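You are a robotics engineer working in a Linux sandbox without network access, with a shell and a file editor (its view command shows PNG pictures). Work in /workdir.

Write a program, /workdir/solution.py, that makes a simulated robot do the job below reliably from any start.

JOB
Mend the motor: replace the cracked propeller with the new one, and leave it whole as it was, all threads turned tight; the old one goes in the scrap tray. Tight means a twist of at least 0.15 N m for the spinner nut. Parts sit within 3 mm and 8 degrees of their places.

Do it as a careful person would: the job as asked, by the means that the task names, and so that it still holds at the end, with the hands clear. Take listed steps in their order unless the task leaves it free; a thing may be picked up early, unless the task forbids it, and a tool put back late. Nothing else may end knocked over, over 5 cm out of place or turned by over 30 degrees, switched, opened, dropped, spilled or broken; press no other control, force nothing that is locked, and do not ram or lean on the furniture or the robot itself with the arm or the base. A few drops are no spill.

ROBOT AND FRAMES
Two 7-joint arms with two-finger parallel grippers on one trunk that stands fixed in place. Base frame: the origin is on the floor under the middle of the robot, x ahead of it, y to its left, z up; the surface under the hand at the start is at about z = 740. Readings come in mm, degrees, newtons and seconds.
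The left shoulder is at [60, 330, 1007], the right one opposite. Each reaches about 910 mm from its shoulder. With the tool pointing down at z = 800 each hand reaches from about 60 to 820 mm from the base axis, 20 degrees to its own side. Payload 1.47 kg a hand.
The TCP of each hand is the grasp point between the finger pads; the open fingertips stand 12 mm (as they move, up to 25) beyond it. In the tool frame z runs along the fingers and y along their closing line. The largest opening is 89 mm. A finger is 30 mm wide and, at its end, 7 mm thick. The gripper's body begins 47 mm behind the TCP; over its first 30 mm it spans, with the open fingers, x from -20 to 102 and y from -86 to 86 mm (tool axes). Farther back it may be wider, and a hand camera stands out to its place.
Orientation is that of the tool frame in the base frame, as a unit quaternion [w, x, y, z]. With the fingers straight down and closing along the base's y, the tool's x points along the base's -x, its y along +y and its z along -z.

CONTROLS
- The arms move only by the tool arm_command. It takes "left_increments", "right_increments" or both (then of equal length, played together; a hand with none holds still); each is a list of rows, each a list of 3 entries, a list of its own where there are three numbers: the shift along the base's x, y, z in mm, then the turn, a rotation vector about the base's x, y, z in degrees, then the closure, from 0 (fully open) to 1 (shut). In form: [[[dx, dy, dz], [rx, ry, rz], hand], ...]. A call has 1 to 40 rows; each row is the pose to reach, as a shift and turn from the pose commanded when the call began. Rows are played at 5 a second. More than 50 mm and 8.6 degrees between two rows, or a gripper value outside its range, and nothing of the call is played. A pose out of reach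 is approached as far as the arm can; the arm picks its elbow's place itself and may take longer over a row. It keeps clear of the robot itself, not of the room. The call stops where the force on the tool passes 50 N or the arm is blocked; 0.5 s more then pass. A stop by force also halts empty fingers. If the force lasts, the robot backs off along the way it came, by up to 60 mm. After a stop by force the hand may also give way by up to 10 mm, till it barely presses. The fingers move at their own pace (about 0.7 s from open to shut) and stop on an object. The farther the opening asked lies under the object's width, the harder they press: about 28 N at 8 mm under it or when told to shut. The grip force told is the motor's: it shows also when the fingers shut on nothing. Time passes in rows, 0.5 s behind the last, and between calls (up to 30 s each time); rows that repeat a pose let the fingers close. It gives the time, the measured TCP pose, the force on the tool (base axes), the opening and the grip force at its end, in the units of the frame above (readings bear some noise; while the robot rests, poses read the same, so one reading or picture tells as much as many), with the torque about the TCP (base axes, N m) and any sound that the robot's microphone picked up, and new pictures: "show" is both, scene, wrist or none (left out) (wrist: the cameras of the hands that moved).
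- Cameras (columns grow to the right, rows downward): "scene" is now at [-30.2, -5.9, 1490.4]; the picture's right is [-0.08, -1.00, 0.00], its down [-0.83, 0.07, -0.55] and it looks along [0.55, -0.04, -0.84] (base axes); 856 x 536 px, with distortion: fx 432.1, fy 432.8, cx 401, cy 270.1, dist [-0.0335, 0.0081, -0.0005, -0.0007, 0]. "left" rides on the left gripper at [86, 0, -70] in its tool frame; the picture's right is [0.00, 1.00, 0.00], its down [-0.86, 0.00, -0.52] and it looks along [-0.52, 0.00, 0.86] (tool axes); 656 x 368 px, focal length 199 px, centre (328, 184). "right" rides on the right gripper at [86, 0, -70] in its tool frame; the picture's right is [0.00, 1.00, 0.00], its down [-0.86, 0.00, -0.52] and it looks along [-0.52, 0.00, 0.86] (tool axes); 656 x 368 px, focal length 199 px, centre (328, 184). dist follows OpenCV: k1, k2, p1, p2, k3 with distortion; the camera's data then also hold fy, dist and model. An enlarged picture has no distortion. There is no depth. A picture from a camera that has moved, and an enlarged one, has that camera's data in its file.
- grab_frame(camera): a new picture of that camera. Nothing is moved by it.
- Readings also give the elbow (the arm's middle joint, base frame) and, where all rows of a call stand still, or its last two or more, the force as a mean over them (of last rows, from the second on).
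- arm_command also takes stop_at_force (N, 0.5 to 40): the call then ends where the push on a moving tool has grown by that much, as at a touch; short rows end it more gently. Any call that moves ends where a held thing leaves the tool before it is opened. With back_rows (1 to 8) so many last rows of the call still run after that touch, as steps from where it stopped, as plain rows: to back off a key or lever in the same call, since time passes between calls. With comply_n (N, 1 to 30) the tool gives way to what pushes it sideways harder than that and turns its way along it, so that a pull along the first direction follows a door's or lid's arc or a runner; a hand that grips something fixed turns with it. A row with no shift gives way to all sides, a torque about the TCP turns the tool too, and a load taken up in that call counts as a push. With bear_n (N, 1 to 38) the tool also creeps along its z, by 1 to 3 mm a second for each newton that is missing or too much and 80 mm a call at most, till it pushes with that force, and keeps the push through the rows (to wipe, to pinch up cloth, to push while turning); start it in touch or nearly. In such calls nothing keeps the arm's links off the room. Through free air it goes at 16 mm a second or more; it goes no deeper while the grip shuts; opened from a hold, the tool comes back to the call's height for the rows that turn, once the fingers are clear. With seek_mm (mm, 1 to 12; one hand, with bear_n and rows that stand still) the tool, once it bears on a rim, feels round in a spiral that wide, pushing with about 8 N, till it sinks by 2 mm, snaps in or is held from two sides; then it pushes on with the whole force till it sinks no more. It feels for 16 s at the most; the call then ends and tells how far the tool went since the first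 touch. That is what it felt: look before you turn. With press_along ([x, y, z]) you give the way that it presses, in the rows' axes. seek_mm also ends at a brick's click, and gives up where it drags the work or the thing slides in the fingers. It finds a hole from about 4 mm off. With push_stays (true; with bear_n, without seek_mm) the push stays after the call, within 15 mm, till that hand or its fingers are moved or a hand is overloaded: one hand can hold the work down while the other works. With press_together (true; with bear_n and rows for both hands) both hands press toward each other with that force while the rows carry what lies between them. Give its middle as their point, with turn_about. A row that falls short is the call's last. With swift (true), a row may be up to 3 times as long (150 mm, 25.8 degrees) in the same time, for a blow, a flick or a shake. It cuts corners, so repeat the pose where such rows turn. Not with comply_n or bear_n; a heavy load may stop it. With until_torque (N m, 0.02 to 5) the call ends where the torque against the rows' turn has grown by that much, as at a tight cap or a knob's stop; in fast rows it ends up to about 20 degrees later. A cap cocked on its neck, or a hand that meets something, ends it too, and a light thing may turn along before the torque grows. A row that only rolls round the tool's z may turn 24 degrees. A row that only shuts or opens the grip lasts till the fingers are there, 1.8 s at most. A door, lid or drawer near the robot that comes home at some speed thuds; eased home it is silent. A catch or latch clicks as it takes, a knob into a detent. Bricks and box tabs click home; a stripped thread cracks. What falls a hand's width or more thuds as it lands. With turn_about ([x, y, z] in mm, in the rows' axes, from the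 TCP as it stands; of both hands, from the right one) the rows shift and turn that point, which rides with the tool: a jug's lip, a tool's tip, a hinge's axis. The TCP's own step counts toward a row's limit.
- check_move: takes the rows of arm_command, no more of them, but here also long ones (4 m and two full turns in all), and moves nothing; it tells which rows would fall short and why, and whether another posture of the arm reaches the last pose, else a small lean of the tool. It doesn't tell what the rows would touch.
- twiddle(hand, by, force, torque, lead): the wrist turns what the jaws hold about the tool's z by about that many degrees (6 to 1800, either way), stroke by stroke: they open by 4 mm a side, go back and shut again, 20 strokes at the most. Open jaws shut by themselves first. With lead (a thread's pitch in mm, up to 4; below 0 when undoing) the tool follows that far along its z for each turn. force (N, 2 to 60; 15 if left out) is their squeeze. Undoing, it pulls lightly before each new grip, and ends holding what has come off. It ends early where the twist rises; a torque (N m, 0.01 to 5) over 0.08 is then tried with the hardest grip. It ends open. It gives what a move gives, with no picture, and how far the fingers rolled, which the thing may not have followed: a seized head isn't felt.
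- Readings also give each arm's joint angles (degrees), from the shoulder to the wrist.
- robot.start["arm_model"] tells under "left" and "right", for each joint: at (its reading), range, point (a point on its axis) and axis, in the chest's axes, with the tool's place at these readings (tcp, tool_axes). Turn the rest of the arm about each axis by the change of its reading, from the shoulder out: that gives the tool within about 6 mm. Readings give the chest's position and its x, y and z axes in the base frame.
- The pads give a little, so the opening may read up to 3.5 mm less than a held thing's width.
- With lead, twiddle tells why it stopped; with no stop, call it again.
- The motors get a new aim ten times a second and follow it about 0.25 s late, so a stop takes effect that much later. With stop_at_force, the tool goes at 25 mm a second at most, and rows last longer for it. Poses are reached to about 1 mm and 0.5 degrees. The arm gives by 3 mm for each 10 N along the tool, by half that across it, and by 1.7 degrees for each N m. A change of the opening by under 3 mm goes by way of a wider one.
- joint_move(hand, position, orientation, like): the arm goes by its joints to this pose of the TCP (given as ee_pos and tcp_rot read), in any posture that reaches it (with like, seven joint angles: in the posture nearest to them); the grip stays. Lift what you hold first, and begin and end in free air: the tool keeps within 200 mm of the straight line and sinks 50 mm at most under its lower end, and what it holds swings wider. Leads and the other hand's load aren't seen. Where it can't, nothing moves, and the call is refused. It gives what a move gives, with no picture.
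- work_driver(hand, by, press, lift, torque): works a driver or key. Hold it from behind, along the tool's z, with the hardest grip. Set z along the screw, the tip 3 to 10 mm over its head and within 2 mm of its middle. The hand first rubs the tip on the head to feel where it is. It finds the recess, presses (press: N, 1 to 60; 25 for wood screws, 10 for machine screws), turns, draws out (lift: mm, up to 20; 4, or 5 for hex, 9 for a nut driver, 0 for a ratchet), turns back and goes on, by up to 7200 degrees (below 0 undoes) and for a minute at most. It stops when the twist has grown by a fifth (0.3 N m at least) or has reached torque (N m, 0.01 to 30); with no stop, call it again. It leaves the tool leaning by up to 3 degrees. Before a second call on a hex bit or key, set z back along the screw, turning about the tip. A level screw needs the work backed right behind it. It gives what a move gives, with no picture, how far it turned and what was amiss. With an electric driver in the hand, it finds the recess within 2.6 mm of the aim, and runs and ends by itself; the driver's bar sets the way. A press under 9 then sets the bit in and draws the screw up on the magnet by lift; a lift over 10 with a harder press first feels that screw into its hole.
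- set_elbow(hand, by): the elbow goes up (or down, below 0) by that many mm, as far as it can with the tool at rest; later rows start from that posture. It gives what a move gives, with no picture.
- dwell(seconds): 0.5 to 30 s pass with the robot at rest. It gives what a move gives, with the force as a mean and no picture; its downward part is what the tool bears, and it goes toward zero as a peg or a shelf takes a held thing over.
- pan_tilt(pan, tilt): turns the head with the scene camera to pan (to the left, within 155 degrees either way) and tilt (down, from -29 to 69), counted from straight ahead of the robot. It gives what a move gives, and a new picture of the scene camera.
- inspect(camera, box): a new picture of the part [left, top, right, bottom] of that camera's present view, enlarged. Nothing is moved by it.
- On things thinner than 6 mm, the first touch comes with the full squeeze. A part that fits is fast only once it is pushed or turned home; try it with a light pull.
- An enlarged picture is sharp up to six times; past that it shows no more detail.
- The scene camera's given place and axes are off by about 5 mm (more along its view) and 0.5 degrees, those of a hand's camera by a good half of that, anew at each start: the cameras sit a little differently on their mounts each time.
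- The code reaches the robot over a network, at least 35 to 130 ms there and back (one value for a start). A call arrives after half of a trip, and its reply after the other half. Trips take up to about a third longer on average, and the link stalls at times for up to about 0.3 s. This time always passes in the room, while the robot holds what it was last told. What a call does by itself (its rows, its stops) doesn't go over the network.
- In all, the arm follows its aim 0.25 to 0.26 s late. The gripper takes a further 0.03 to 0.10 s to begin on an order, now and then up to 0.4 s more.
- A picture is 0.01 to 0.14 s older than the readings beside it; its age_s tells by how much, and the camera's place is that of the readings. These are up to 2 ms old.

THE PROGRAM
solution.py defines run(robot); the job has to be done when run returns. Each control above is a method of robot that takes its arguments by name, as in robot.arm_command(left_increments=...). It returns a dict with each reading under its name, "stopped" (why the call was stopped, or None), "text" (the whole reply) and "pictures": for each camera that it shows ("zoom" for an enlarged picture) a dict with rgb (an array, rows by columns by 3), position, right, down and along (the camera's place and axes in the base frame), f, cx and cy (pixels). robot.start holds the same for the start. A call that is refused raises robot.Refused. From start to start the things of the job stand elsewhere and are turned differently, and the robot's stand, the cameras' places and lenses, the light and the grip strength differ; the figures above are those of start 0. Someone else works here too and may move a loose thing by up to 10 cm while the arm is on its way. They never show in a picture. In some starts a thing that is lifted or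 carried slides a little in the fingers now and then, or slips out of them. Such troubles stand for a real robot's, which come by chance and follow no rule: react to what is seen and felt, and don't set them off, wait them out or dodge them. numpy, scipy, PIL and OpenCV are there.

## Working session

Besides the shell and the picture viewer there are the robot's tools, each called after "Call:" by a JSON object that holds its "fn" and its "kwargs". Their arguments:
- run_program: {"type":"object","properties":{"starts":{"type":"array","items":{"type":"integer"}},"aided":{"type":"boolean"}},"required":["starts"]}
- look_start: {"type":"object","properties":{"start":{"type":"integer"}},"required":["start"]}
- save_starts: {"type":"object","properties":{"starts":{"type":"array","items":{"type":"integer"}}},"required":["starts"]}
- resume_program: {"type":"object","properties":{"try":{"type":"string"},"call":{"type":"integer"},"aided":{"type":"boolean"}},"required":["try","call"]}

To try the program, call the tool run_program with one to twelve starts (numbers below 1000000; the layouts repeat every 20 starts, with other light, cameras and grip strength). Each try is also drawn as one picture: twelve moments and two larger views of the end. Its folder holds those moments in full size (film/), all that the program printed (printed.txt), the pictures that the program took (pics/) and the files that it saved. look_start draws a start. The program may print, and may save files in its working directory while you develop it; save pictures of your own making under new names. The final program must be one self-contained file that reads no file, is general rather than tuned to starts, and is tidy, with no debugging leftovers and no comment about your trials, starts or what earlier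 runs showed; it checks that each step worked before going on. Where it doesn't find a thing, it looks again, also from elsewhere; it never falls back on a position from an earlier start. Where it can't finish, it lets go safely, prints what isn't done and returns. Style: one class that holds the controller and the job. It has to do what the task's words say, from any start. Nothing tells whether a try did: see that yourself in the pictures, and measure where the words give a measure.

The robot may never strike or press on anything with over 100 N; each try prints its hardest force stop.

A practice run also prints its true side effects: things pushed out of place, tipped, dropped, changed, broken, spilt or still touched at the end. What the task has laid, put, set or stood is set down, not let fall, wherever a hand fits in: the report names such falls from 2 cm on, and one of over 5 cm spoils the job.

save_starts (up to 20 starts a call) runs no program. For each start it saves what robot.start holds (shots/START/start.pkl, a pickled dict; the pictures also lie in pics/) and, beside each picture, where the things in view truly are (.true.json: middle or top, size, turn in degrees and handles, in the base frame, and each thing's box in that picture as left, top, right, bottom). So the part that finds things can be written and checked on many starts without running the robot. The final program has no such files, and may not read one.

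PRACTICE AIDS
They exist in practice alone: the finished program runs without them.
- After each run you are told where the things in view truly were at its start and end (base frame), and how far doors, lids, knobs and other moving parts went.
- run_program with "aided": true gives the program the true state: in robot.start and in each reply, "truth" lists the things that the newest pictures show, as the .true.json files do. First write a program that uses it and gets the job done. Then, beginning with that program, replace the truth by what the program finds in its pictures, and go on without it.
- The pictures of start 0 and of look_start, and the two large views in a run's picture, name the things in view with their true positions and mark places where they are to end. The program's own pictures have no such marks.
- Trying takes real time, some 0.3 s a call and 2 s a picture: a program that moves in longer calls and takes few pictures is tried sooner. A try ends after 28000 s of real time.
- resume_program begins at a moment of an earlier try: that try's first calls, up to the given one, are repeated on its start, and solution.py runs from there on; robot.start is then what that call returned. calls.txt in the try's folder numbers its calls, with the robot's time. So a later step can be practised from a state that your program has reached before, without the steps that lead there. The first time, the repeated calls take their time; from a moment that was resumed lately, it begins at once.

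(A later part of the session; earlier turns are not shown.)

```bash
cd /workdir && ls && wc -l core.py && sed -n 1,420p core.py
```

```text
__pycache__
build.py
c1.py
c2.py
c3.py
c4.py
c5.py
c6.py
c7.py
cal0.py
core.py
dev_base.py
dev_wrap.py
drops.py
ev.sh
ex.py
exp1.py
exp10.py
exp11.py
exp12.py
exp2.py
exp3.py
exp4.py
exp5.py
exp6.py
exp7.py
exp8.py
exp9.py
kin.py
last.sh
leantest.py
m1.py
m10.py
m11.py
m12.py
m13.py
m2.py
m20.py
m21.py
m22.py
m23.py
m24.py
m3.py
m4.py
m5.py
m6.py
m7.py
m8.py
m9.py
mont.py
n1.py
n2.py
n3.py
n4.py
off.py
per0.py
per1.py
pics
place.py
pv.py
pw.py
runs
short.sh
shots
slides.py
solution.py
start0
summ.sh
t1.py
t2.py
tmp
1171 core.py
"""Replace the cracked propeller of the motor with the new one.

One hand works at a time, the other waits at the side.  It unscrews the spinner
nut and stands it on the table, lays the cracked propeller in the scrap tray,
puts the new one on the shaft and screws the nut back on, tight.  Each step first
looks or feels how things stand, so it can be taken again after a setback.

Lengths are in mm and angles in degrees, in the base frame.  Heights named by
constants count from the table top.  The pose of a flat thing is [x, y, z, yaw];
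that of the nut is [x, y, z, heading of its tip, tilt].
"""
from contextlib import suppress

import cv2
import numpy as np
from scipy import ndimage
from scipy.optimize import least_squares
from scipy.spatial import cKDTree
from scipy.spatial.transform import Rotation

UP = np.array([0.0, 0.0, 1.0])
DOWN = np.diag([-1.0, 1.0, -1.0])       # tool axes at yaw 0, fingers straight down
SHOULDER_X, SHOULDER_Y = 60.0, 330.0
EASY_REACH = 625.0                      # level distance from the shoulder
TABLE_MIDDLE = (460.0, 0.0)             # of the part that is searched
FULL_OPENING = 89.3
FINGER_REACH = 24.6                     # shut fingertips beyond the TCP

# The stand: a blue plate with four screws, its x along the plate's length.
PLATE_TOP = 8.2
SCREWS = np.array([[x, y, 0.0] for x in (-51, 51) for y in (-26, 26)])
SHAFT_OFFSET = 10.0                     # from the plate's middle, along its length
BELL_TOP, BELL_RADIUS = 45.0, 13.0
HUB_SEAT = 60.0                         # middle of a propeller that is home
SHAFT_TOP = 76.0

# The nut: a knurled band under a dome.  Its heights are those of its base.
NUT_WIDTH, NUT_HEIGHT, NUT_BAND = 26.0, 31.0, 11.5
NUT_PROFILE = np.array([[0, 12.8], [11.5, 12.8], [12, 12.3], [16, 11.7], [20, 10.3], [24, 8.0],
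                        [27.5, 5.2], [30, 2.4]])        # height, radius
FLUTE = 12                              # degrees from one flute of the knurl to the next
NUT_SEAT, THREAD_START = 66.0, 72.0
NUT_GRIP = 27.5                         # TCP above the nut's base
LYING_TILT, LYING_HEIGHT = 104.0, 12.2  # its axis and its middle when it lies on its side
PICK_PITCH, STAND_PITCH = -25, 58       # the hand's lean before and after standing it up
LEAD = 1.0                              # of the thread
TIGHT, JUST_TIGHT = 0.22, 0.17          # N m, with a margin over the 0.15 asked for

# The propellers and the tray.
HUB_WIDTH, HUB_HALF_HEIGHT = 20.0, 6.0
HUB_FACE = (3.2, 9.75)                  # inner and outer radius
HUB_GRIP = 21.0                         # TCP above the hub's middle
BLADE = np.array([[10, 4.7], [20, 6.6], [30, 8.8], [42, 10.4], [55, 9.7], [68, 8.0],
                  [82, 5.0], [88, 2.5]])        # radius, half width
TRAY_FLOOR, TRAY_RIM = 4.0, 25.0

# Per thing: its colour, its outline in one quadrant, and the least match that counts.
PROPELLER = np.vstack([[[0, 10], [6, 8]], BLADE])
SHAPES = {
    "stand": ("blue", np.array([[0, 35], [60, 35]]), 0.2),
    "tray": ("red", np.array([[0, 50], [115, 50]]), 0.3),
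    "new propeller": ("orange", PROPELLER, 0.5),
    "cracked propeller": ("grey", PROPELLER, 0.45),
}

# Heights of the TCP.
TABLE_GRIP = 27.3                       # for the nut or a hub on the table
SKIM, CARRY, LOOK, TRAVEL, PARK = 54.0, 124.0, 145.0, 225.0, 370.0

# Views of the stand: wrist yaw, pitch, range, and how far off the picture's middle it lies.
STAND_VIEWS = [(90, 0, 255, 0), (90, 25, 240, 0), (35, 0, 260, 20),
               (90, -15, 290, 0), (180, 0, 260, 28), (270, 0, 255, 0)]


class PropellerJob:
    """Controller and job.  A step that goes wrong raises RuntimeError and is tried again."""

    def __init__(self, robot):
        self.robot = robot
        self.state = dict(robot.start)
        self.table = 740.0
        self.last_view = {}             # of each camera
        self.white = {}                 # the table's colour in each camera
        self.mount = np.zeros(6)        # correction of the hand camera, in the tool frame
        self.shift = {name: np.zeros(3) for name in ("scene", "left", "right")}
        self.seen = {}                  # where each thing was last seen, put or lost
        self.held = None
        self.searches = 0               # each one looks from other sides
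        self.background = None          # the table before anything was touched
        self.clutter = None             # points that are not free table
        self.ground = None              # points where a loose thing can lie
        self.axis = self.blade_yaw = None       # of the motor, and of a propeller that is home
        self.calibrated = None          # the hand that has located the motor
        self.use("right")

    # ------------------------------------------------------------------ geometry

    @staticmethod
    def turn(yaw):
        return Rotation.from_euler("z", yaw, degrees=True).as_matrix()

    @staticmethod
    def rays(angles):
        """Level unit vectors at these angles."""
        angles = np.radians(angles)
        return np.stack([np.cos(angles), np.sin(angles), np.zeros_like(angles)], -1)

    @staticmethod
    def blade_angle(angle):
        """The same line's angle between -90 and 90."""
        return (angle + 90) % 180 - 90

    @staticmethod
    def grid(centre, half, step):
        """A level square of points, indexed by x and then y."""
        ticks = np.arange(-int(half / step), int(half / step) + 1) * step
        x, y = np.meshgrid(ticks, ticks, indexing="ij")
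        return np.stack([x, y, np.zeros_like(x)], -1) + centre[:3]

    @staticmethod
    def mirrored(quarter):
        """Level points in all four quadrants, from the x and y of those in one."""
        return np.pad(np.vstack([quarter * [x, y] for x in (1, -1) for y in (1, -1)]), ((0, 0), (0, 1)))

    @staticmethod
    def reach(place, side):
        """Level distance from the shoulder on one side."""
        return np.hypot(place[..., 0] - SHOULDER_X, place[..., 1] - side * SHOULDER_Y)

    def within_reach(self, place):
        """The nearest point at the same height that the hand reaches with ease."""
        shoulder = np.array([SHOULDER_X, self.side * SHOULDER_Y, place[2]])
        return shoulder + (place - shoulder) * min(1, EASY_REACH / self.reach(place, self.side))

    def tool_axes(self, yaw, pitch):
        """A pitch above zero leans the hand away from its camera's side."""
        return self.turn(yaw) @ Rotation.from_euler("y", pitch, degrees=True).as_matrix() @ DOWN

    def nut_axis(self, heading, tilt):
        return np.sin(np.radians(tilt)) * self.rays(heading) + np.cos(np.radians(tilt)) * UP

    def at(self, place, height):
        """The point at this height over the table, above a place."""
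        return np.array([place[0], place[1], self.table + height])

    # ------------------------------------------------------------------ the arm

    def use(self, hand):
        self.hand = hand
        self.side = 1 if hand == "left" else -1
        self.closure = max(0.0, 1 - self.opening / FULL_OPENING)
        self.aim = (self.tcp, self.axes)

    def choose_hand(self, *places):
        """Change hands if the motor or one of these places is too far, and have the motor located."""
        own, other = (self.reach(np.array([place[:2] for place in (self.axis, *places)]), side).max()
                      for side in (self.side, -self.side))
        if own > max(EASY_REACH, other) + 25:
            self.park()
            self.use("left" if self.hand == "right" else "right")
        if self.calibrated != self.hand:
            self.locate_motor()

    @property
    def tcp(self):
        return np.array(self.state[self.hand + "_ee_pos"], float)

    @property
    def axes(self):
        w, x, y, z = self.state[self.hand + "_tcp_rot"]
        return Rotation.from_quat([x, y, z, w]).as_matrix()

    @property
    def opening(self):
        return self.state[self.hand + "_opening"]

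    @property
    def yaw(self):
        return self.attitude(self.axes)[0]

    def call(self, control, **arguments):
        reply = getattr(self.robot, control)(**arguments)
        self.state.update(reply)
        return reply

    def bearing(self, place):
        """How far inward of the shoulder a place lies."""
        inward = SHOULDER_Y - self.side * place[1]
        return np.degrees(np.arctan2(inward, place[0] - SHOULDER_X))

    def wrist_angle(self, place, yaw):
        """About where the last joint stands when the tool points down there."""
        return self.side * yaw + self.bearing(place) - 180

    def attitude(self, axes):
        """The yaw, unwrapped by the last joint's reading, and the tilt of tool axes."""
        level = axes @ DOWN
        yaw = np.degrees(np.arctan2(level[1, 0] - level[0, 1], level[0, 0] + level[1, 1]))
        excess = self.state[self.hand + "_joint angles"][6] - self.wrist_angle(self.tcp, yaw)
        yaw += self.side * 360 * round(excess / 360)
        return yaw, Rotation.from_matrix(self.turn(-yaw) @ level).as_rotvec(degrees=True)

    def yaw_along(self, place, line, near=0):
        """The tool yaw along a line that the wrist reaches and that is nearest to another.

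        At yaw 0 the camera is on the robot's side, away from the leaflets.
        """
        options = [yaw for yaw in line % 180 + 180 * np.arange(-2, 2) if abs(self.wrist_angle(place, yaw)) < 150]
        return min(options, key=lambda yaw: self.side * yaw / 400 - np.cos(np.radians(yaw - near)))

    def move(self, goal=None, yaw=None, pitch=0, opening=None, step=35, hold=2, via=(), **options):
        """Move in straight lines; True if a force that was felt for ended the move."""
        begin, begin_axes = self.aim
        begin_yaw, begin_tilt = self.attitude(begin_axes)
        goal = begin if goal is None else np.asarray(goal, float)
        swing = 0 if yaw is None else yaw - begin_yaw
        lean = np.zeros(3) if yaw is None else np.array([0, pitch, 0]) - begin_tilt
        if opening is not None:
            self.closure = 1 - opening / FULL_OPENING
        places, least = [begin], max(1, np.hypot(swing, np.linalg.norm(lean)) / 8)
        for corner in (*via, goal):
            count = int(np.ceil(max(least, np.linalg.norm(corner - places[-1]) / step)))
            places.extend(np.linspace(places[-1], corner, count + 1)[1:])
        poses = [(place, self.turn(begin_yaw + swing * part)
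                  @ Rotation.from_rotvec(begin_tilt + lean * part, degrees=True).as_matrix() @ DOWN)
                 for place, part in zip(places, np.linspace(0, 1, len(places)))][1:]
        poses += poses[-1:] * hold
        batch = 40 if abs(swing) < 150 else 20
        for first in range(0, len(poses), batch):
            origin, origin_axes = self.aim
            rows = [[(place - origin).tolist(),
                     Rotation.from_matrix(axes @ origin_axes.T).as_rotvec(degrees=True).tolist(),
                     float(self.closure)] for place, axes in poses[first:first + batch]]
            reply = self.call("arm_command", **{self.hand + "_increments": rows}, **options)
            self.aim = poses[first + len(rows) - 1]
            short = "out of reach" in reply["text"]
            if reply["stopped"] or short or "bear_n" in options:
                self.aim = (self.tcp, self.axes)
                if "left the tool" in reply["text"]:
                    self.move(hold=3)
                    return self.move(goal, yaw, pitch, opening, step, hold, via, **options)
                self.check_held()
                if short or not options:
                    raise RuntimeError("the arm stopped short: %s" % (reply["stopped"] or "out of reach"))
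                return True
        if hold:
            # The next rows count from the pose commanded, which the joints' friction
            # leaves somewhere between the pose asked for and the pose reached.
            place, axes = self.aim
            lag = Rotation.from_matrix(self.axes @ axes.T).as_rotvec()
            self.aim = (place + 0.6 * (self.tcp - place), Rotation.from_rotvec(0.4 * lag).as_matrix() @ axes)
        self.check_held()
        return False

    def settle(self, goal, yaw, pitch=0):
        """Go to a pose nearby and correct until the hand is there."""
        self.move(goal, yaw, pitch, step=12)
        for _ in range(4):
            if np.linalg.norm(self.tcp - goal) < 0.7:
                break
            self.move(goal, yaw, pitch, hold=1)

    def lower(self, height, force=4, step=1.5):
        """Go straight down, feeling; True if something was touched."""
        return self.move(self.at(self.aim[0], height), step=step, hold=0, stop_at_force=force)

    def rise(self, height, step=35):
        """Go up to a height; the arm reaches less far high up."""
        if self.tcp[2] < self.table + height - 2:
            goal = self.at(self.aim[0], height)
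            self.move(goal if height <= LOOK else self.within_reach(goal), step=step, hold=0)

    def travel(self, place, height, yaw, opening):
        """Take the empty hand to a height above a place; far moves and turns go over everything."""
        if np.linalg.norm(self.tcp[:2] - place[:2]) > 40 or abs(yaw - self.yaw) > 30:
            self.rise(TRAVEL)
            self.move(self.within_reach(self.at(place, TRAVEL)), yaw, opening=opening, hold=0)
        self.rise(min(height, LOOK))
        self.move(self.at(place, height), yaw, opening=opening, hold=3)

    def carry(self, place, yaw):
        """Take what is held to a place, over the shaft's height.

        The nut would roll far from up there, so where the table is free it is carried and turned low.
        """
        if self.held != "nut":
            self.rise(CARRY, step=8)
            self.move(self.at(place, CARRY), yaw, step=18)
            return
        begin, end = self.aim[0], self.at(place, 0)
        way = np.linspace(begin, end, 2 + int(np.linalg.norm(end[:2] - begin[:2]) / 20))
        low = (self.clearance(way) > 45) & (self.floor(way) == 0)
        way[:, 2] = self.table + np.where(low, SKIM, CARRY)
        self.move(way[0], step=35 if low[0] else 8, hold=0)
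        if low[0]:
            self.move(yaw=yaw, hold=0)
        self.move(way[-1], step=25, via=way[:-1])
        if not low[0]:
            self.move(yaw=yaw, hold=0)

    def park(self):
        """Raise the hand and take it aside, in the posture that the yaw ranges are reckoned for."""
        self.rise(LOOK)
        with suppress(RuntimeError):            # as high as the arm's posture allows
            self.move(self.within_reach(self.at(self.aim[0], PARK)), self.yaw, hold=0)
        place, yaw = self.at([330, self.side * 580], PARK), self.side * 130
        x, y, z, w = Rotation.from_matrix(self.tool_axes(yaw, 0)).as_quat()
        self.call("joint_move", hand=self.hand, position=place.tolist(), orientation=[w, x, y, z],
                  like=[self.bearing(place), -10, 0, 110, 0, 85, self.wrist_angle(place, yaw)])
        self.aim = (self.tcp, self.axes)

    def grips(self, thing, slack=2):
        width = NUT_WIDTH if thing == "nut" else HUB_WIDTH
        return abs(self.opening + 0.5 - width) < slack and self.state[self.hand + "_gripper_force"] > 5

    def check_held(self):
        if self.held and self.opening < HUB_WIDTH - 8:
            thing, self.held = self.held, None
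            self.seen[thing] = np.append(self.tcp, self.yaw)
            raise RuntimeError("the %s slipped out of the fingers" % thing)

    def grasp(self, thing, goal, yaw, pitch=0, slack=2):
        """Feel down round a thing with the fingers as they stand and shut them; True if it is held."""
        self.move(np.append(goal[:2], self.aim[0][2]), yaw, pitch, step=12, hold=1)
        if self.lower(goal[2] - self.table + 3, force=5, step=4):
            if self.tcp[2] > goal[2] + 10:
                self.rise(LOOK)
                return False
            goal = np.append(goal[:2], self.tcp[2] + 1.5)       # it lies on something, or beside it
        self.settle(goal, yaw, pitch)
        before = self.opening
        self.move(opening=0, hold=4)
        if self.grips(thing, slack):
            self.held = thing
            return True
        self.move(opening=before, hold=4)
        return False

    def release(self):
        self.seen[self.held], self.held = np.append(self.tcp, self.yaw), None
        self.move(opening=self.opening + 14, hold=4)
        self.rise(LOOK)

    def twiddle(self, by, force, torque):
        """Turn the nut along its thread; gives why the turning ended early, if it did."""
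        reply = self.call("twiddle", hand=self.hand, by=by, force=force, torque=torque,
                          lead=LEAD * float(np.sign(by)))
        self.aim = (self.tcp, self.axes)
        self.closure = 1.0 if self.grips("nut") else 1 - (NUT_WIDTH + 12) / FULL_OPENING
        return reply["stopped"] or ""

    def feel_nut(self):
        """The height of the nut's base if it is on the shaft, else None; shut fingers touch its tip."""
        self.travel(self.axis, LOOK, self.yaw_along(self.axis, self.blade_yaw), opening=0)
        self.settle(self.at(self.axis, LOOK - 6), self.yaw)
        touched = self.lower(NUT_SEAT + NUT_HEIGHT + FINGER_REACH - 8, force=3, step=1)
        height = self.tcp[2] - FINGER_REACH - NUT_HEIGHT - self.table
        self.rise(LOOK)
        return height if touched else None

    # ------------------------------------------------------------------ pictures

    @staticmethod
    def project(view, points):
        """Pixels at which points appear."""
        ray = points - view["position"]
        depth = np.maximum(ray @ view["along"], 1e-3)
        x, y = ray @ view["right"] / depth, ray @ view["down"] / depth
        if view.get("dist") is not None:
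            k1, k2, p1, p2, k3 = view["dist"]
            r2 = np.minimum(x * x + y * y, 3)
            radial = 1 + r2 * (k1 + r2 * (k2 + r2 * k3))
            x, y = (x * radial + 2 * p1 * x * y + p2 * (r2 + 2 * x * x),
                    y * radial + 2 * p2 * x * y + p1 * (r2 + 2 * y * y))
        return np.stack([view["cx"] + view["f"] * x, view["cy"] + view.get("fy", view["f"]) * y], -1)

    def sample(self, view, points, image=None):
        """The picture's values at a two-dimensional array of points; black outside the picture."""
        pixels = np.clip(self.project(view, points) - 0.5, -9, 9999).astype(np.float32)
        return cv2.remap(view["image"] if image is None else image,
                         pixels[..., 0], pixels[..., 1], cv2.INTER_LINEAR)

    @staticmethod
    def remount(view, mount):
        """A hand camera's view, with the camera shifted and turned in the tool frame."""
        tilt = Rotation.from_rotvec(view["axes"] @ mount[3:], degrees=True).as_matrix()
        return dict(view, position=view["position"] + view["axes"] @ mount[:3],
                    **{name: tilt @ view[name] for name in ("right", "down", "along")})

    def develop(self, camera, picture):
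        """Correct a picture's camera, and scale its colours so that the table is 1, 1, 1."""
        view = dict(picture, position=picture["position"] - self.shift[camera],
                    camera=camera, tcp=self.tcp, axes=self.axes)
        if camera != "scene":
            view = self.remount(view, self.mount)
        image = picture["rgb"].astype(np.float32)
        middle = self.at(TABLE_MIDDLE if camera == "scene" else self.tcp, 0)
        pixels = self.sample(view, self.grid(middle, 300, 4), cv2.blur(image, (3, 3))).reshape(-1, 3)
        pixels = pixels[pixels.min(1) > 60]
        tints = np.log(pixels / pixels[:, 1:2])
        if camera not in self.white:
            if len(pixels) < 200:
                raise RuntimeError("the %s camera does not see the table" % camera)
            counts, reds, blues = np.histogram2d(tints[:, 0], tints[:, 2], bins=200, range=[[-0.5, 0.5]] * 2)
            red, blue = np.unravel_index(ndimage.gaussian_filter(counts, 2).argmax(), counts.shape)
            self.white[camera] = 128 * np.exp([reds[red:red + 2].mean(), 0, blues[blue:blue + 2].mean()])
        white = self.white[camera]
        bare = np.abs(tints - np.log(white / white[1])).max(1) < 0.04
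        if bare.sum() > 30:
            white *= np.percentile(pixels[bare, 1], 60) / white[1]
        view["image"] = np.float32(image / white)
        return view

    def look(self, camera=None):
        camera = camera or self.hand
        view = self.develop(camera, self.call("grab_frame", camera=camera)["pictures"][camera])
        self.last_view[camera] = view
        return view

    def look_closely(self, points, margin, camera=None):
```

```bash
cd /workdir && sed -n 420,820p core.py
```

```text
    def look_closely(self, points, margin, camera=None):
        """An enlarged picture that holds these points and a margin round them."""
        camera = camera or self.hand
        view = self.last_view.get(camera) or self.look(camera)
        if camera != "scene":
            turned = self.axes @ view["axes"].T
            view = dict(view, position=self.tcp + turned @ (view["position"] - view["tcp"]),
                        **{name: turned @ view[name] for name in ("right", "down", "along")})
        rim = np.atleast_2d(points)[:, None] + margin * self.rays(np.arange(0, 360, 45))
        pixels = self.project(view, rim).reshape(-1, 2)
        size = np.array(view["rgb"].shape[1::-1])
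        box = np.append(np.clip(pixels.min(0), 0, size - 40), np.clip(pixels.max(0), 40, size))
        reply = self.call("inspect", camera=camera, box=[int(edge) for edge in box])
        return self.develop(camera, reply["pictures"]["zoom"])

    def look_for_edges(self, spot, camera=None):
        """An enlarged view of a spot, with its edges as vectors at twice their angle."""
        view = self.look_closely(spot, 45, camera)
        scale = view["f"] / ((spot - view["position"]) @ view["along"])
        light = np.log(view["image"].mean(-1) + 0.05)
        fine = ndimage.gaussian_filter(light, 0.25 * scale) - ndimage.gaussian_filter(light, 0.6 * scale)
        dy, dx = np.gradient(fine * scale)
        edges = np.dstack([dy * dy - dx * dx, -2 * dx * dy]) / (dx * dx + dy * dy + 0.02 ** 2)[..., None]
        return dict(view, scale=scale, edges=np.float32(edges))

    @staticmethod
    def colours(image):
        """Masks of the colours that the things of the job and their surroundings have."""
        r, g, b = np.moveaxis(image, -1, 0)
        high, low = image.max(-1), image.min(-1)
        warm, hue = r - b > 0.4 * r + 0.04, (g - b) / np.maximum(r - b, 0.01)
        neutral = high - low < 0.16 * high + 0.02
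        paper = (r > 1.075 * b) & (r < 1.3 * b) & (g > 0.75)
        return {"orange": warm & (hue > 0.18) & (hue < 0.5), "red": warm & (hue <= 0.18),
                "blue": b > 1.16 * r + 0.03, "grey": neutral & (g > 0.33) & (g < 0.66),
                "paper": paper, "table": neutral & ~paper & (g > 0.66) & (g < 1.35),
                "hidden": high < 0.3}

    # ------------------------------------------------------------------ finding things

    def match(self, view, thing, centre, reach, yaws=range(0, 180, 4), newcomer=False):
        """The pose of a flat thing within reach of a centre, at the centre's z, or None.

        For a newcomer, what had its colour from the first does not count, and a weaker match will do.
        """
        colour, outline, least = SHAPES[thing]
        step, size = max(1.5, reach / 150), np.linalg.norm(outline[-1]) + 12
        points = self.grid(centre, reach + size, step)
        masks = self.colours(self.sample(view, points))
        inner = (masks[colour] + 0.4 * masks["hidden"]).astype(np.float32)
        if newcomer:
            before = self.colours(self.sample(self.background, points))
            inner *= 1 - 0.5 * ndimage.binary_dilation(before[colour] | before["hidden"], iterations=2)
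        outer = inner + ndimage.binary_opening(masks["paper"], iterations=round(5 / step))
        near = np.linalg.norm(points - centre[:3], axis=-1) <= reach
        best = (least - 0.1 * newcomer, None)
        for yaw in yaws:
            x, y, _ = np.abs(np.moveaxis(self.grid(np.zeros(3), size, step) @ self.turn(yaw), -1, 0))
            beyond = np.maximum(x - outline[-1, 0], y - np.interp(x, *outline.T))
            inside, band = np.float32(beyond <= 0), np.float32((beyond > 1) & (beyond < 9))
            score = near * (cv2.filter2D(inner, -1, inside / inside.sum())
                            - cv2.filter2D(outer, -1, band / band.sum()))
            index = np.unravel_index(score.argmax(), score.shape)
            if score[index] > best[0]:
                best = (score[index], np.append(points[index], yaw))
        return best[1]

    def fit_blades(self, view, pose):
        """The exact pose of the new propeller from the edges of its blades, or None."""
        radii = np.arange(24, 86, 2.0)
        slope = np.gradient(np.interp(radii, *BLADE.T), radii)
        edge = np.vstack([np.c_[radii, np.interp(radii, *BLADE.T)], np.c_[np.full(6, 88), np.linspace(0, 1.5, 6)]])
        normal = np.vstack([np.c_[-slope, np.ones_like(slope)], np.tile([1, 0], (6, 1))])
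        normal /= np.linalg.norm(normal, axis=1, keepdims=True)
        edge, normal = self.mirrored(edge), self.mirrored(normal)
        orange = cv2.GaussianBlur(view["image"][..., 1] - view["image"][..., 2], (0, 0), 0.7)
        eye = view["position"]
        for span in (7.0, 4.0, 2.5):
            ticks = np.arange(-span, span + 0.1, 0.25)
            lines = (edge[:, None] + ticks[:, None] * normal[:, None]) @ self.turn(pose[3]).T + pose[:3]
            profiles = ndimage.gaussian_filter1d(self.sample(view, lines, orange), 2, axis=1, mode="nearest")
            fall = np.maximum(-np.gradient(profiles, axis=1), 0)
            clear = fall.sum(1) > 0.08
            if clear.mean() < 0.5:
                return None
            weights = fall[clear] ** 3
            found = np.einsum("ij,ijk->ik", weights / weights.sum(1, keepdims=True), lines[clear])

            def misfit(trial):
                level = eye + (found - eye) * (trial[2] - eye[2]) / (found[0, 2] - eye[2])
                local = (level - trial[:3]) @ self.turn(trial[3])
                return ((local - edge[clear]) * normal[clear]).sum(1) - trial[4]

            fit = least_squares(misfit, np.append(pose, 0), loss="soft_l1", f_scale=0.3)
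            pose = fit.x[:4]
        return pose if np.median(np.abs(fit.fun)) < 0.6 and abs(fit.x[4]) < 1.2 else None

    def fit_edges(self, view, places, step, shapes):
        """The best score and pose among places a step apart and shapes, which map angles to edges.

        Edges are points about a place, and the directions of the edges through them.
        """
        field = cv2.GaussianBlur(view["edges"], (0, 0), (0.15 + 0.55 * step) * view["scale"])
        middle, trials = places.mean(0), []
        for angles, (points, directions) in shapes.items():
            run = self.project(view, middle + points + directions) - self.project(view, middle + points)
            expected = self.rays(2 * np.degrees(np.arctan2(run[:, 1], run[:, 0])))[:, :2]
            scores = (self.sample(view, places[:, None] + points, field) * expected).sum(-1).mean(-1)
            trials.append((scores.max(), np.append(places[scores.argmax()], angles)))
        return max(trials, key=lambda trial: trial[0])

    def fit_hub(self, pose, camera=None):
        """The exact pose of a propeller that seems to lie so, though it may rest on something, or None."""
        view = self.look_for_edges(pose[:3], camera)
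        ring = np.arange(0, 360, 12)
        face = (np.vstack([radius * self.rays(ring) + HUB_HALF_HEIGHT * UP for radius in HUB_FACE]),
                np.tile(self.rays(ring + 90), (2, 1)))
        heights = self.table + HUB_HALF_HEIGHT + np.array([0, 10, 20])
        for reach, step in ((14, 1), (1.5, 0.25)):
            sight = (view["position"] - pose[:3]) / (view["position"][2] - pose[2])
            places = self.grid(pose, reach, step).reshape(-1, 1, 3) + np.outer(heights - pose[2], sight)
            score, pose = self.fit_edges(view, places.reshape(-1, 3), step, {pose[3]: face})
        return pose if score > 0.4 else None

    def grey_detail(self, view, points):
        """How much fine shading in plain grey a picture shows on a grid of 2 mm."""
        blur = ndimage.gaussian_filter
        image = self.sample(view, points)
        high, low = image.max(-1), image.min(-1)
        plain = np.float32((high > 0.38) & (high - low < 0.25 * high))
        light = np.log(image.mean(-1) + 0.05)
        ground = blur(light * plain, 5) / (blur(plain, 5) + 1e-3)
        detail = np.minimum(np.abs(blur(light, 0.7) - ground), 0.2) * ndimage.minimum_filter(plain, 3)
        return blur(detail, 4) - 0.15 * blur(1 - plain, 3)

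    def find_nut(self, view, centre, reach):
        """The pose of the nut within reach of a centre, or None.

        It is as grey as the table, so the centre and each spot of new shading are looked at closely.
        """
        points = self.grid(self.at(centre, 8), reach, 2)
        known = ndimage.maximum_filter(self.grey_detail(self.background, points), 9)
        news = self.grey_detail(view, points) - np.maximum(known, 0)
        peaks = (news == ndimage.maximum_filter(news, 15)) & (news > 0.01)
        peaks[peaks] = self.ground.query(points[peaks, :2])[0] < 15
        merit = news[peaks] - 0.05 * np.linalg.norm(points[peaks] - self.at(centre, 8), axis=1) / reach
        for spot in [centre, *points[peaks][np.argsort(-merit)[:8]]]:
            pose = self.fit_nut(spot, view["camera"])
            if pose is not None:
                return pose
        return None

    @staticmethod
    def nut_surface(along, toward, height, angle):
        """Points about the nut's middle, and the way out from its axis at each.

        The angle, in radians, counts from the side that faces an eye.
        """
        side = np.cross(along, toward) / np.linalg.norm(np.cross(along, toward))
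        outward = np.cos(angle) * np.cross(side, along) + np.sin(angle) * side
        return (height - NUT_HEIGHT / 2) * along + np.interp(height, *NUT_PROFILE.T) * outward, outward

    def nut_edges(self, along, toward):
        """Points about the nut's middle at which an eye sees edges, and the edges' directions."""
        half, facing = np.radians(np.arange(-85, 86, 10)), along @ toward
        # Height, angle, and direction: along the axis, outward, round.
        edges = [(z, angle, 1, 0, 0) for z in (2.5, 5.75, 9) for angle in np.radians(np.arange(-70, 71, 10))]
        edges += [(z, angle, 0, 0, 1) for z in (0, NUT_BAND) for angle in half]
        if facing < 0:
            edges += [(0, angle + np.pi, 0, 0, 1) for angle in half]
        for z in np.arange(1, 30, 1.5):
            slope = np.diff(np.interp([z - 1, z + 1], *NUT_PROFILE.T))[0] / 2 * (z > NUT_BAND + 1)
            cosine = slope * facing / np.sqrt(1 - facing ** 2)
            if abs(cosine) < 1:
                edges += [(z, way * np.arccos(cosine), 1, slope, 0) for way in (1, -1)]
        z, angle, axial, radial, circular = np.array(edges).T[..., None]
        points, outward = self.nut_surface(along, toward, z, angle)
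        return points, axial * along + radial * outward + circular * np.cross(along, outward)

    def shows_nut(self, view, pose):
        """True if a nut in this pose has a shiny dome, and a band whose shading repeats flute by flute."""
        along, toward = self.nut_axis(*pose[3:]), view["position"] - pose[:3]
        angles = np.radians(np.arange(-54, 55))[:, None]
        band, dome = (self.sample(view, pose[:3] + self.nut_surface(along, toward, heights[:, None, None], angles)[0])
                      for heights in (np.arange(2.5, 9.1, 0.5), np.arange(14.0, 27.0)))
        dark, bright = np.percentile(dome.mean(-1), [20, 80])
        if bright < min(0.72, dark + 0.08):
            return False
        light = np.log(band.mean(-1) + 0.05).mean(0)
        ripple = ndimage.gaussian_filter1d(light, 1.2) - ndimage.gaussian_filter1d(light, 4)
        early, late = ripple[:-FLUTE], ripple[FLUTE:]
        return early @ late > 0.45 * np.linalg.norm(early) * np.linalg.norm(late) + 1e-4

    def fit_nut(self, spot, camera=None):
        """The exact pose of the nut, standing or lying near a spot, from its knurl and outline, or None."""
        view = self.look_for_edges(self.at(spot, 12), camera)

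        def best_pose(near, reach, step, headings, tilt):
            middle = self.at(near, LYING_HEIGHT if tilt else NUT_HEIGHT / 2)
            places = self.grid(middle, reach, step).reshape(-1, 3)
            places[:, 2] += self.floor(places)
            toward = (view["position"] - middle) / np.linalg.norm(view["position"] - middle)
            return self.fit_edges(view, places, step, {
                (heading, tilt): self.nut_edges(self.nut_axis(heading, tilt), toward) for heading in headings})

        _, upright = best_pose(spot, 24, 1, [0], 0)
        _, fallen = best_pose(spot, 24, 1, range(0, 360, 12), LYING_TILT)
        fits = [best_pose(upright, 1.5, 0.25, [0], 0),
                best_pose(fallen, 1.5, 0.25, fallen[3] + np.arange(-9, 10, 3), LYING_TILT)]
        for score, pose in sorted(fits, key=lambda fit: 0.05 * (fit[1][4] > 0) - fit[0]):
            if score > 0.22 and self.shows_nut(view, pose):
                return pose
        return None

    def find_screws(self, view, plate):
        """Pairs of a screw's number and its pixel, for the screws of the plate that show whole."""
        step = 0.3
        points = self.grid(plate, 80, step)
        image = cv2.GaussianBlur(self.sample(view, points), (0, 0), 1)
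        blue = self.colours(image)["blue"]
        radius = np.linalg.norm(self.grid(np.zeros(3), 7.5, step), axis=-1)
        ring, core = np.float32((radius > 5.7) & (radius <= 7.5)), np.float32(radius <= 3)
        labels, count = ndimage.label(
            (cv2.filter2D(np.float32(blue), -1, ring / ring.sum()) > 0.9)
            & (cv2.filter2D(np.float32(~blue & (image[..., 0] > 0.55)), -1, core / core.sum()) > 0.75))
        expected = SCREWS @ self.turn(plate[3]).T + plate[:3]
        found = []
        for label in range(1, count + 1):
            head = points[labels == label].mean(0)
            window = np.linalg.norm(points - head, axis=-1) < 10
            spots, red = points[window], image[window, 0]
            for _ in range(2):
                away = np.linalg.norm(spots - head, axis=-1)
                dark, bright = np.median(red[(away > 6) & (away < 7.5)]), np.median(red[away < 4])
                weights = np.clip(2.5 * (red - dark) / (bright - dark) - 0.5, 0, 1) * (away < 6)
                head = weights @ spots / weights.sum()
            misses = np.linalg.norm(expected - head, axis=1)
            if misses.min() < 20:
                found.append((misses.argmin(), self.project(view, head)))
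        return found

    def find(self, view, thing, centre, reach):
        """The pose of a thing on the table within reach of a centre, or None."""
        if thing == "nut":
            return self.find_nut(view, centre, reach)
        height = {"stand": PLATE_TOP, "tray": TRAY_RIM}.get(thing, HUB_HALF_HEIGHT)
        grey = thing == "cracked propeller"             # like a shadow, so its hub has to show too
        pose = self.match(view, thing, self.at(centre, height), reach, newcomer=grey)
        return self.fit_hub(pose, view["camera"]) if grey and pose is not None else pose

    def search_table(self, things):
        """Look for things all over the table, turning the head if need be."""
        missing = list(things)
        for pan in (None, 0, 25, -25):
            if pan is not None:
                self.call("pan_tilt", pan=pan, tilt=55)
            view = self.look("scene")
            for thing in list(missing):
                pose = self.find(view, thing, TABLE_MIDDLE, 420)
                if pose is not None:
                    self.seen[thing] = pose
                    missing.remove(thing)
            if not missing:
                return
        raise RuntimeError("not found: " + ", ".join(missing))

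    def search_again(self, thing):
        """Look for a thing that is not where it was: from higher up, from over the motor, and with the head."""
        self.searches += 1
        for place, turn in ((self.seen[thing], 0), (self.axis, 60), (self.axis, 240), (self.seen[thing], 180)):
            heading = self.side * (turn + 35 * self.searches)
            self.travel(self.within_reach(place[:3]), TRAVEL, self.yaw_along(place, heading, heading), FULL_OPENING)
            pose = self.find(self.look(), thing, place, 200)
            if pose is not None:
                self.seen[thing] = pose
                return
        self.park()
        self.search_table([thing])

    def sight(self, thing, opening):
        """Bring the hand over a thing on the table, wherever it lies by now; gives its pose and the grip's yaw."""
        for _ in range(6):
            guess = self.seen[thing]
            self.choose_hand(guess)
            yaw = self.grip_for_nut(guess)[0] if thing == "nut" else self.yaw_for_long_thing(guess)
            self.travel(guess, LOOK, yaw, opening)
            pose = self.find(self.look(), thing, guess, 130)
            if pose is None:
                self.search_again(thing)
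                if thing == "nut" and np.linalg.norm(self.seen[thing][:2] - guess[:2]) < 4:
                    self.fetch_nut(self.seen[thing])            # it is hidden from the side of the grip
                continue
            self.seen[thing] = pose
            swing = 0 if thing == "nut" else self.blade_angle(pose[3] - yaw)
            if np.linalg.norm(pose[:2] - guess[:2]) < 15 and abs(swing) < 10:
                return pose, yaw + swing
        raise RuntimeError("the %s is not found" % thing)

    # ------------------------------------------------------------------ room on the table

    def outline(self, thing, pose):
        """Points all round a flat thing."""
        corners = SHAPES[thing][1]
        quarter = np.linspace(corners, np.vstack([corners[1:], corners[-1] * [1, 0]]), 24).reshape(-1, 2)
        return (self.mirrored(quarter) @ self.turn(pose[3]).T + pose[:3])[:, :2]

    def outlines(self):
        """Those of the blades on the motor, the tray and the new propeller, unless that is held."""
        loose = [thing for thing in ("tray", "new propeller") if thing != self.held]
        return [self.outline("new propeller", np.append(self.axis, self.blade_yaw)),
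                *(self.outline(thing, self.seen[thing]) for thing in loose)]

    def map_clutter(self):
        """Note what stands round the things of the job or is off the table, and where a loose thing can lie."""
        points = self.grid(self.at(self.axis, 0), 400, 2)
        away = np.linalg.norm(points - self.at(self.axis, 0), axis=-1)
        bare = self.colours(self.sample(self.background, points))["table"]
        labels, _ = ndimage.label(ndimage.binary_opening(ndimage.median_filter(bare, 3), iterations=2))
        free = labels == np.bincount(labels[(labels > 0) & (away < 160)], minlength=1).argmax()
        self.ground = cKDTree(points[ndimage.binary_fill_holes(free | (away < 70))][::3, :2])
        self.clutter = points[~free & (self.floor(points) == 0)][::3, :2]
        for outline, margin in zip(self.outlines(), (65, 30, 20)):
            self.clutter = self.clutter[cKDTree(outline).query(self.clutter)[0] > margin]

    def floor(self, points):
        """The height of what a loose thing rests on at points: the stand's plate, the tray or the table."""
        height = 0.0
        for thing, top in (("stand", PLATE_TOP), ("tray", TRAY_FLOOR)):
            pose, corner = self.seen[thing], SHAPES[thing][1][-1]
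            local = np.abs((points[..., :3] - pose[:3]) @ self.turn(pose[3]))[..., :2]
            height = np.where((local < corner).all(-1), top, height)
        return height

    def clearance(self, points):
        """How far points lie from the clutter, the tray's rim and the propellers' blades."""
        return cKDTree(np.vstack([self.clutter, *self.outlines()])).query(points[..., :2])[0]

    def clears_motor(self, place, yaw):
        """How far the gripper's body keeps from the shaft, up to 20 mm, in a grip at the table."""
        x, y, _ = (self.axis - place[:3]) @ self.tool_axes(yaw, 0)
        return min(max(x - 110, -25 - x, abs(y) - 75), 20)

    def yaw_for_long_thing(self, pose):
        """The yaw for a grip across something on the table, from the end that leaves the hand room."""
        yaws = [self.yaw_along(pose, pose[3], near) for near in (0, 180)]
        return max(yaws, key=lambda yaw: min(self.clears_motor(pose, yaw), 0))

    def grip_for_nut(self, pose):
        """The grip from above that leaves most room: its yaw, and a shift along the fingers' width."""
        lying = len(pose) > 4 and pose[4] > 0
        yaws = [self.yaw_along(pose, line, near) for line in range(0, 180, 10) for near in (0, 180)]
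        grips = [(yaw, shift * self.rays(yaw)) for yaw in yaws for shift in (0, -8, 8)]
        jaws = self.mirrored(np.array([[x, y] for x in (3, 9, 15) for y in range(3, 34, 6)]))
        room = self.clearance(np.array([jaws @ self.turn(yaw).T + shift for yaw, shift in grips]) + pose[:3])
        liking = [max(self.clears_motor(pose, yaw), -10) / 4 - abs(self.side * yaw - 90) / 60 - 4 * shift.any()
                  + 3 * lying * np.cos(np.radians(2 * (yaw - pose[3]))) for yaw, shift in grips]
        return grips[np.argmax(liking - 60 * np.maximum(8 - room, 0).mean(1))]

    def free_spot(self, direction, span):
        """A place near the motor with room round a line through it, which covers this span along a direction."""
        spots = self.grid(self.axis, 260, 10).reshape(-1, 3)
        ticks = np.linspace(*span, 9)
        lines = spots[:, None] + np.outer(ticks, self.rays(direction))
        room = (self.clearance(lines) + 0.25 * np.abs(ticks)).min(1)
        away = np.linalg.norm(spots - self.axis, axis=1)
        merit = (np.minimum(room, 60) - 100 * self.floor(spots) - 0.08 * away - np.maximum(100 - away, 0)
                 - 0.3 * np.maximum(spots[:, 0] - self.axis[0], 0)
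                 - 0.3 * np.maximum(-self.side * spots[:, 1] - 60, 0)
                 - np.maximum(330 - self.reach(lines, -self.side).min(1), 0)
                 - np.maximum(np.abs(self.reach(spots, self.side) - 460) - 160, 0))
        return spots[merit.argmax()]

    # ------------------------------------------------------------------ handling

    def set_aside(self, length=0, pitch=0):
        """Set what is held down on a spot of the table that is free over a length along the blades' line.

        A leaning hand leans across the arm's plane, which keeps wrist and forearm off the table.
        An early touch means that something is in the way, unless the thing has slid down in the
        fingers: then they have closed further, or it touches as early at the next spot.
        """
        nut = self.held == "nut"
        half = max(length / 2, 0 if nut else 80)
        expected = self.table + TABLE_GRIP + 5
        for _ in range(3):
            if pitch:
                yaw = self.side * (265 - self.bearing(self.axis))
                spot = self.free_spot(yaw, (0, 110))
            else:
                spot = self.free_spot(self.blade_yaw, (-half, half))
                yaw = self.yaw_along(spot, self.blade_yaw, self.side * 90 if nut else self.yaw)
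            self.carry(spot, yaw)
            self.move(self.at(spot, SKIM), yaw, pitch, step=15, hold=1)
            self.lower(TABLE_GRIP - 12, force=3 if nut else 7, step=2)
            if self.tcp[2] < expected + 2 or not self.grips(self.held):
                break
            expected = self.tcp[2]
            self.clutter = np.vstack([self.clutter, spot[:2]])
        self.release()

    def stand_nut_up(self, pose):
```

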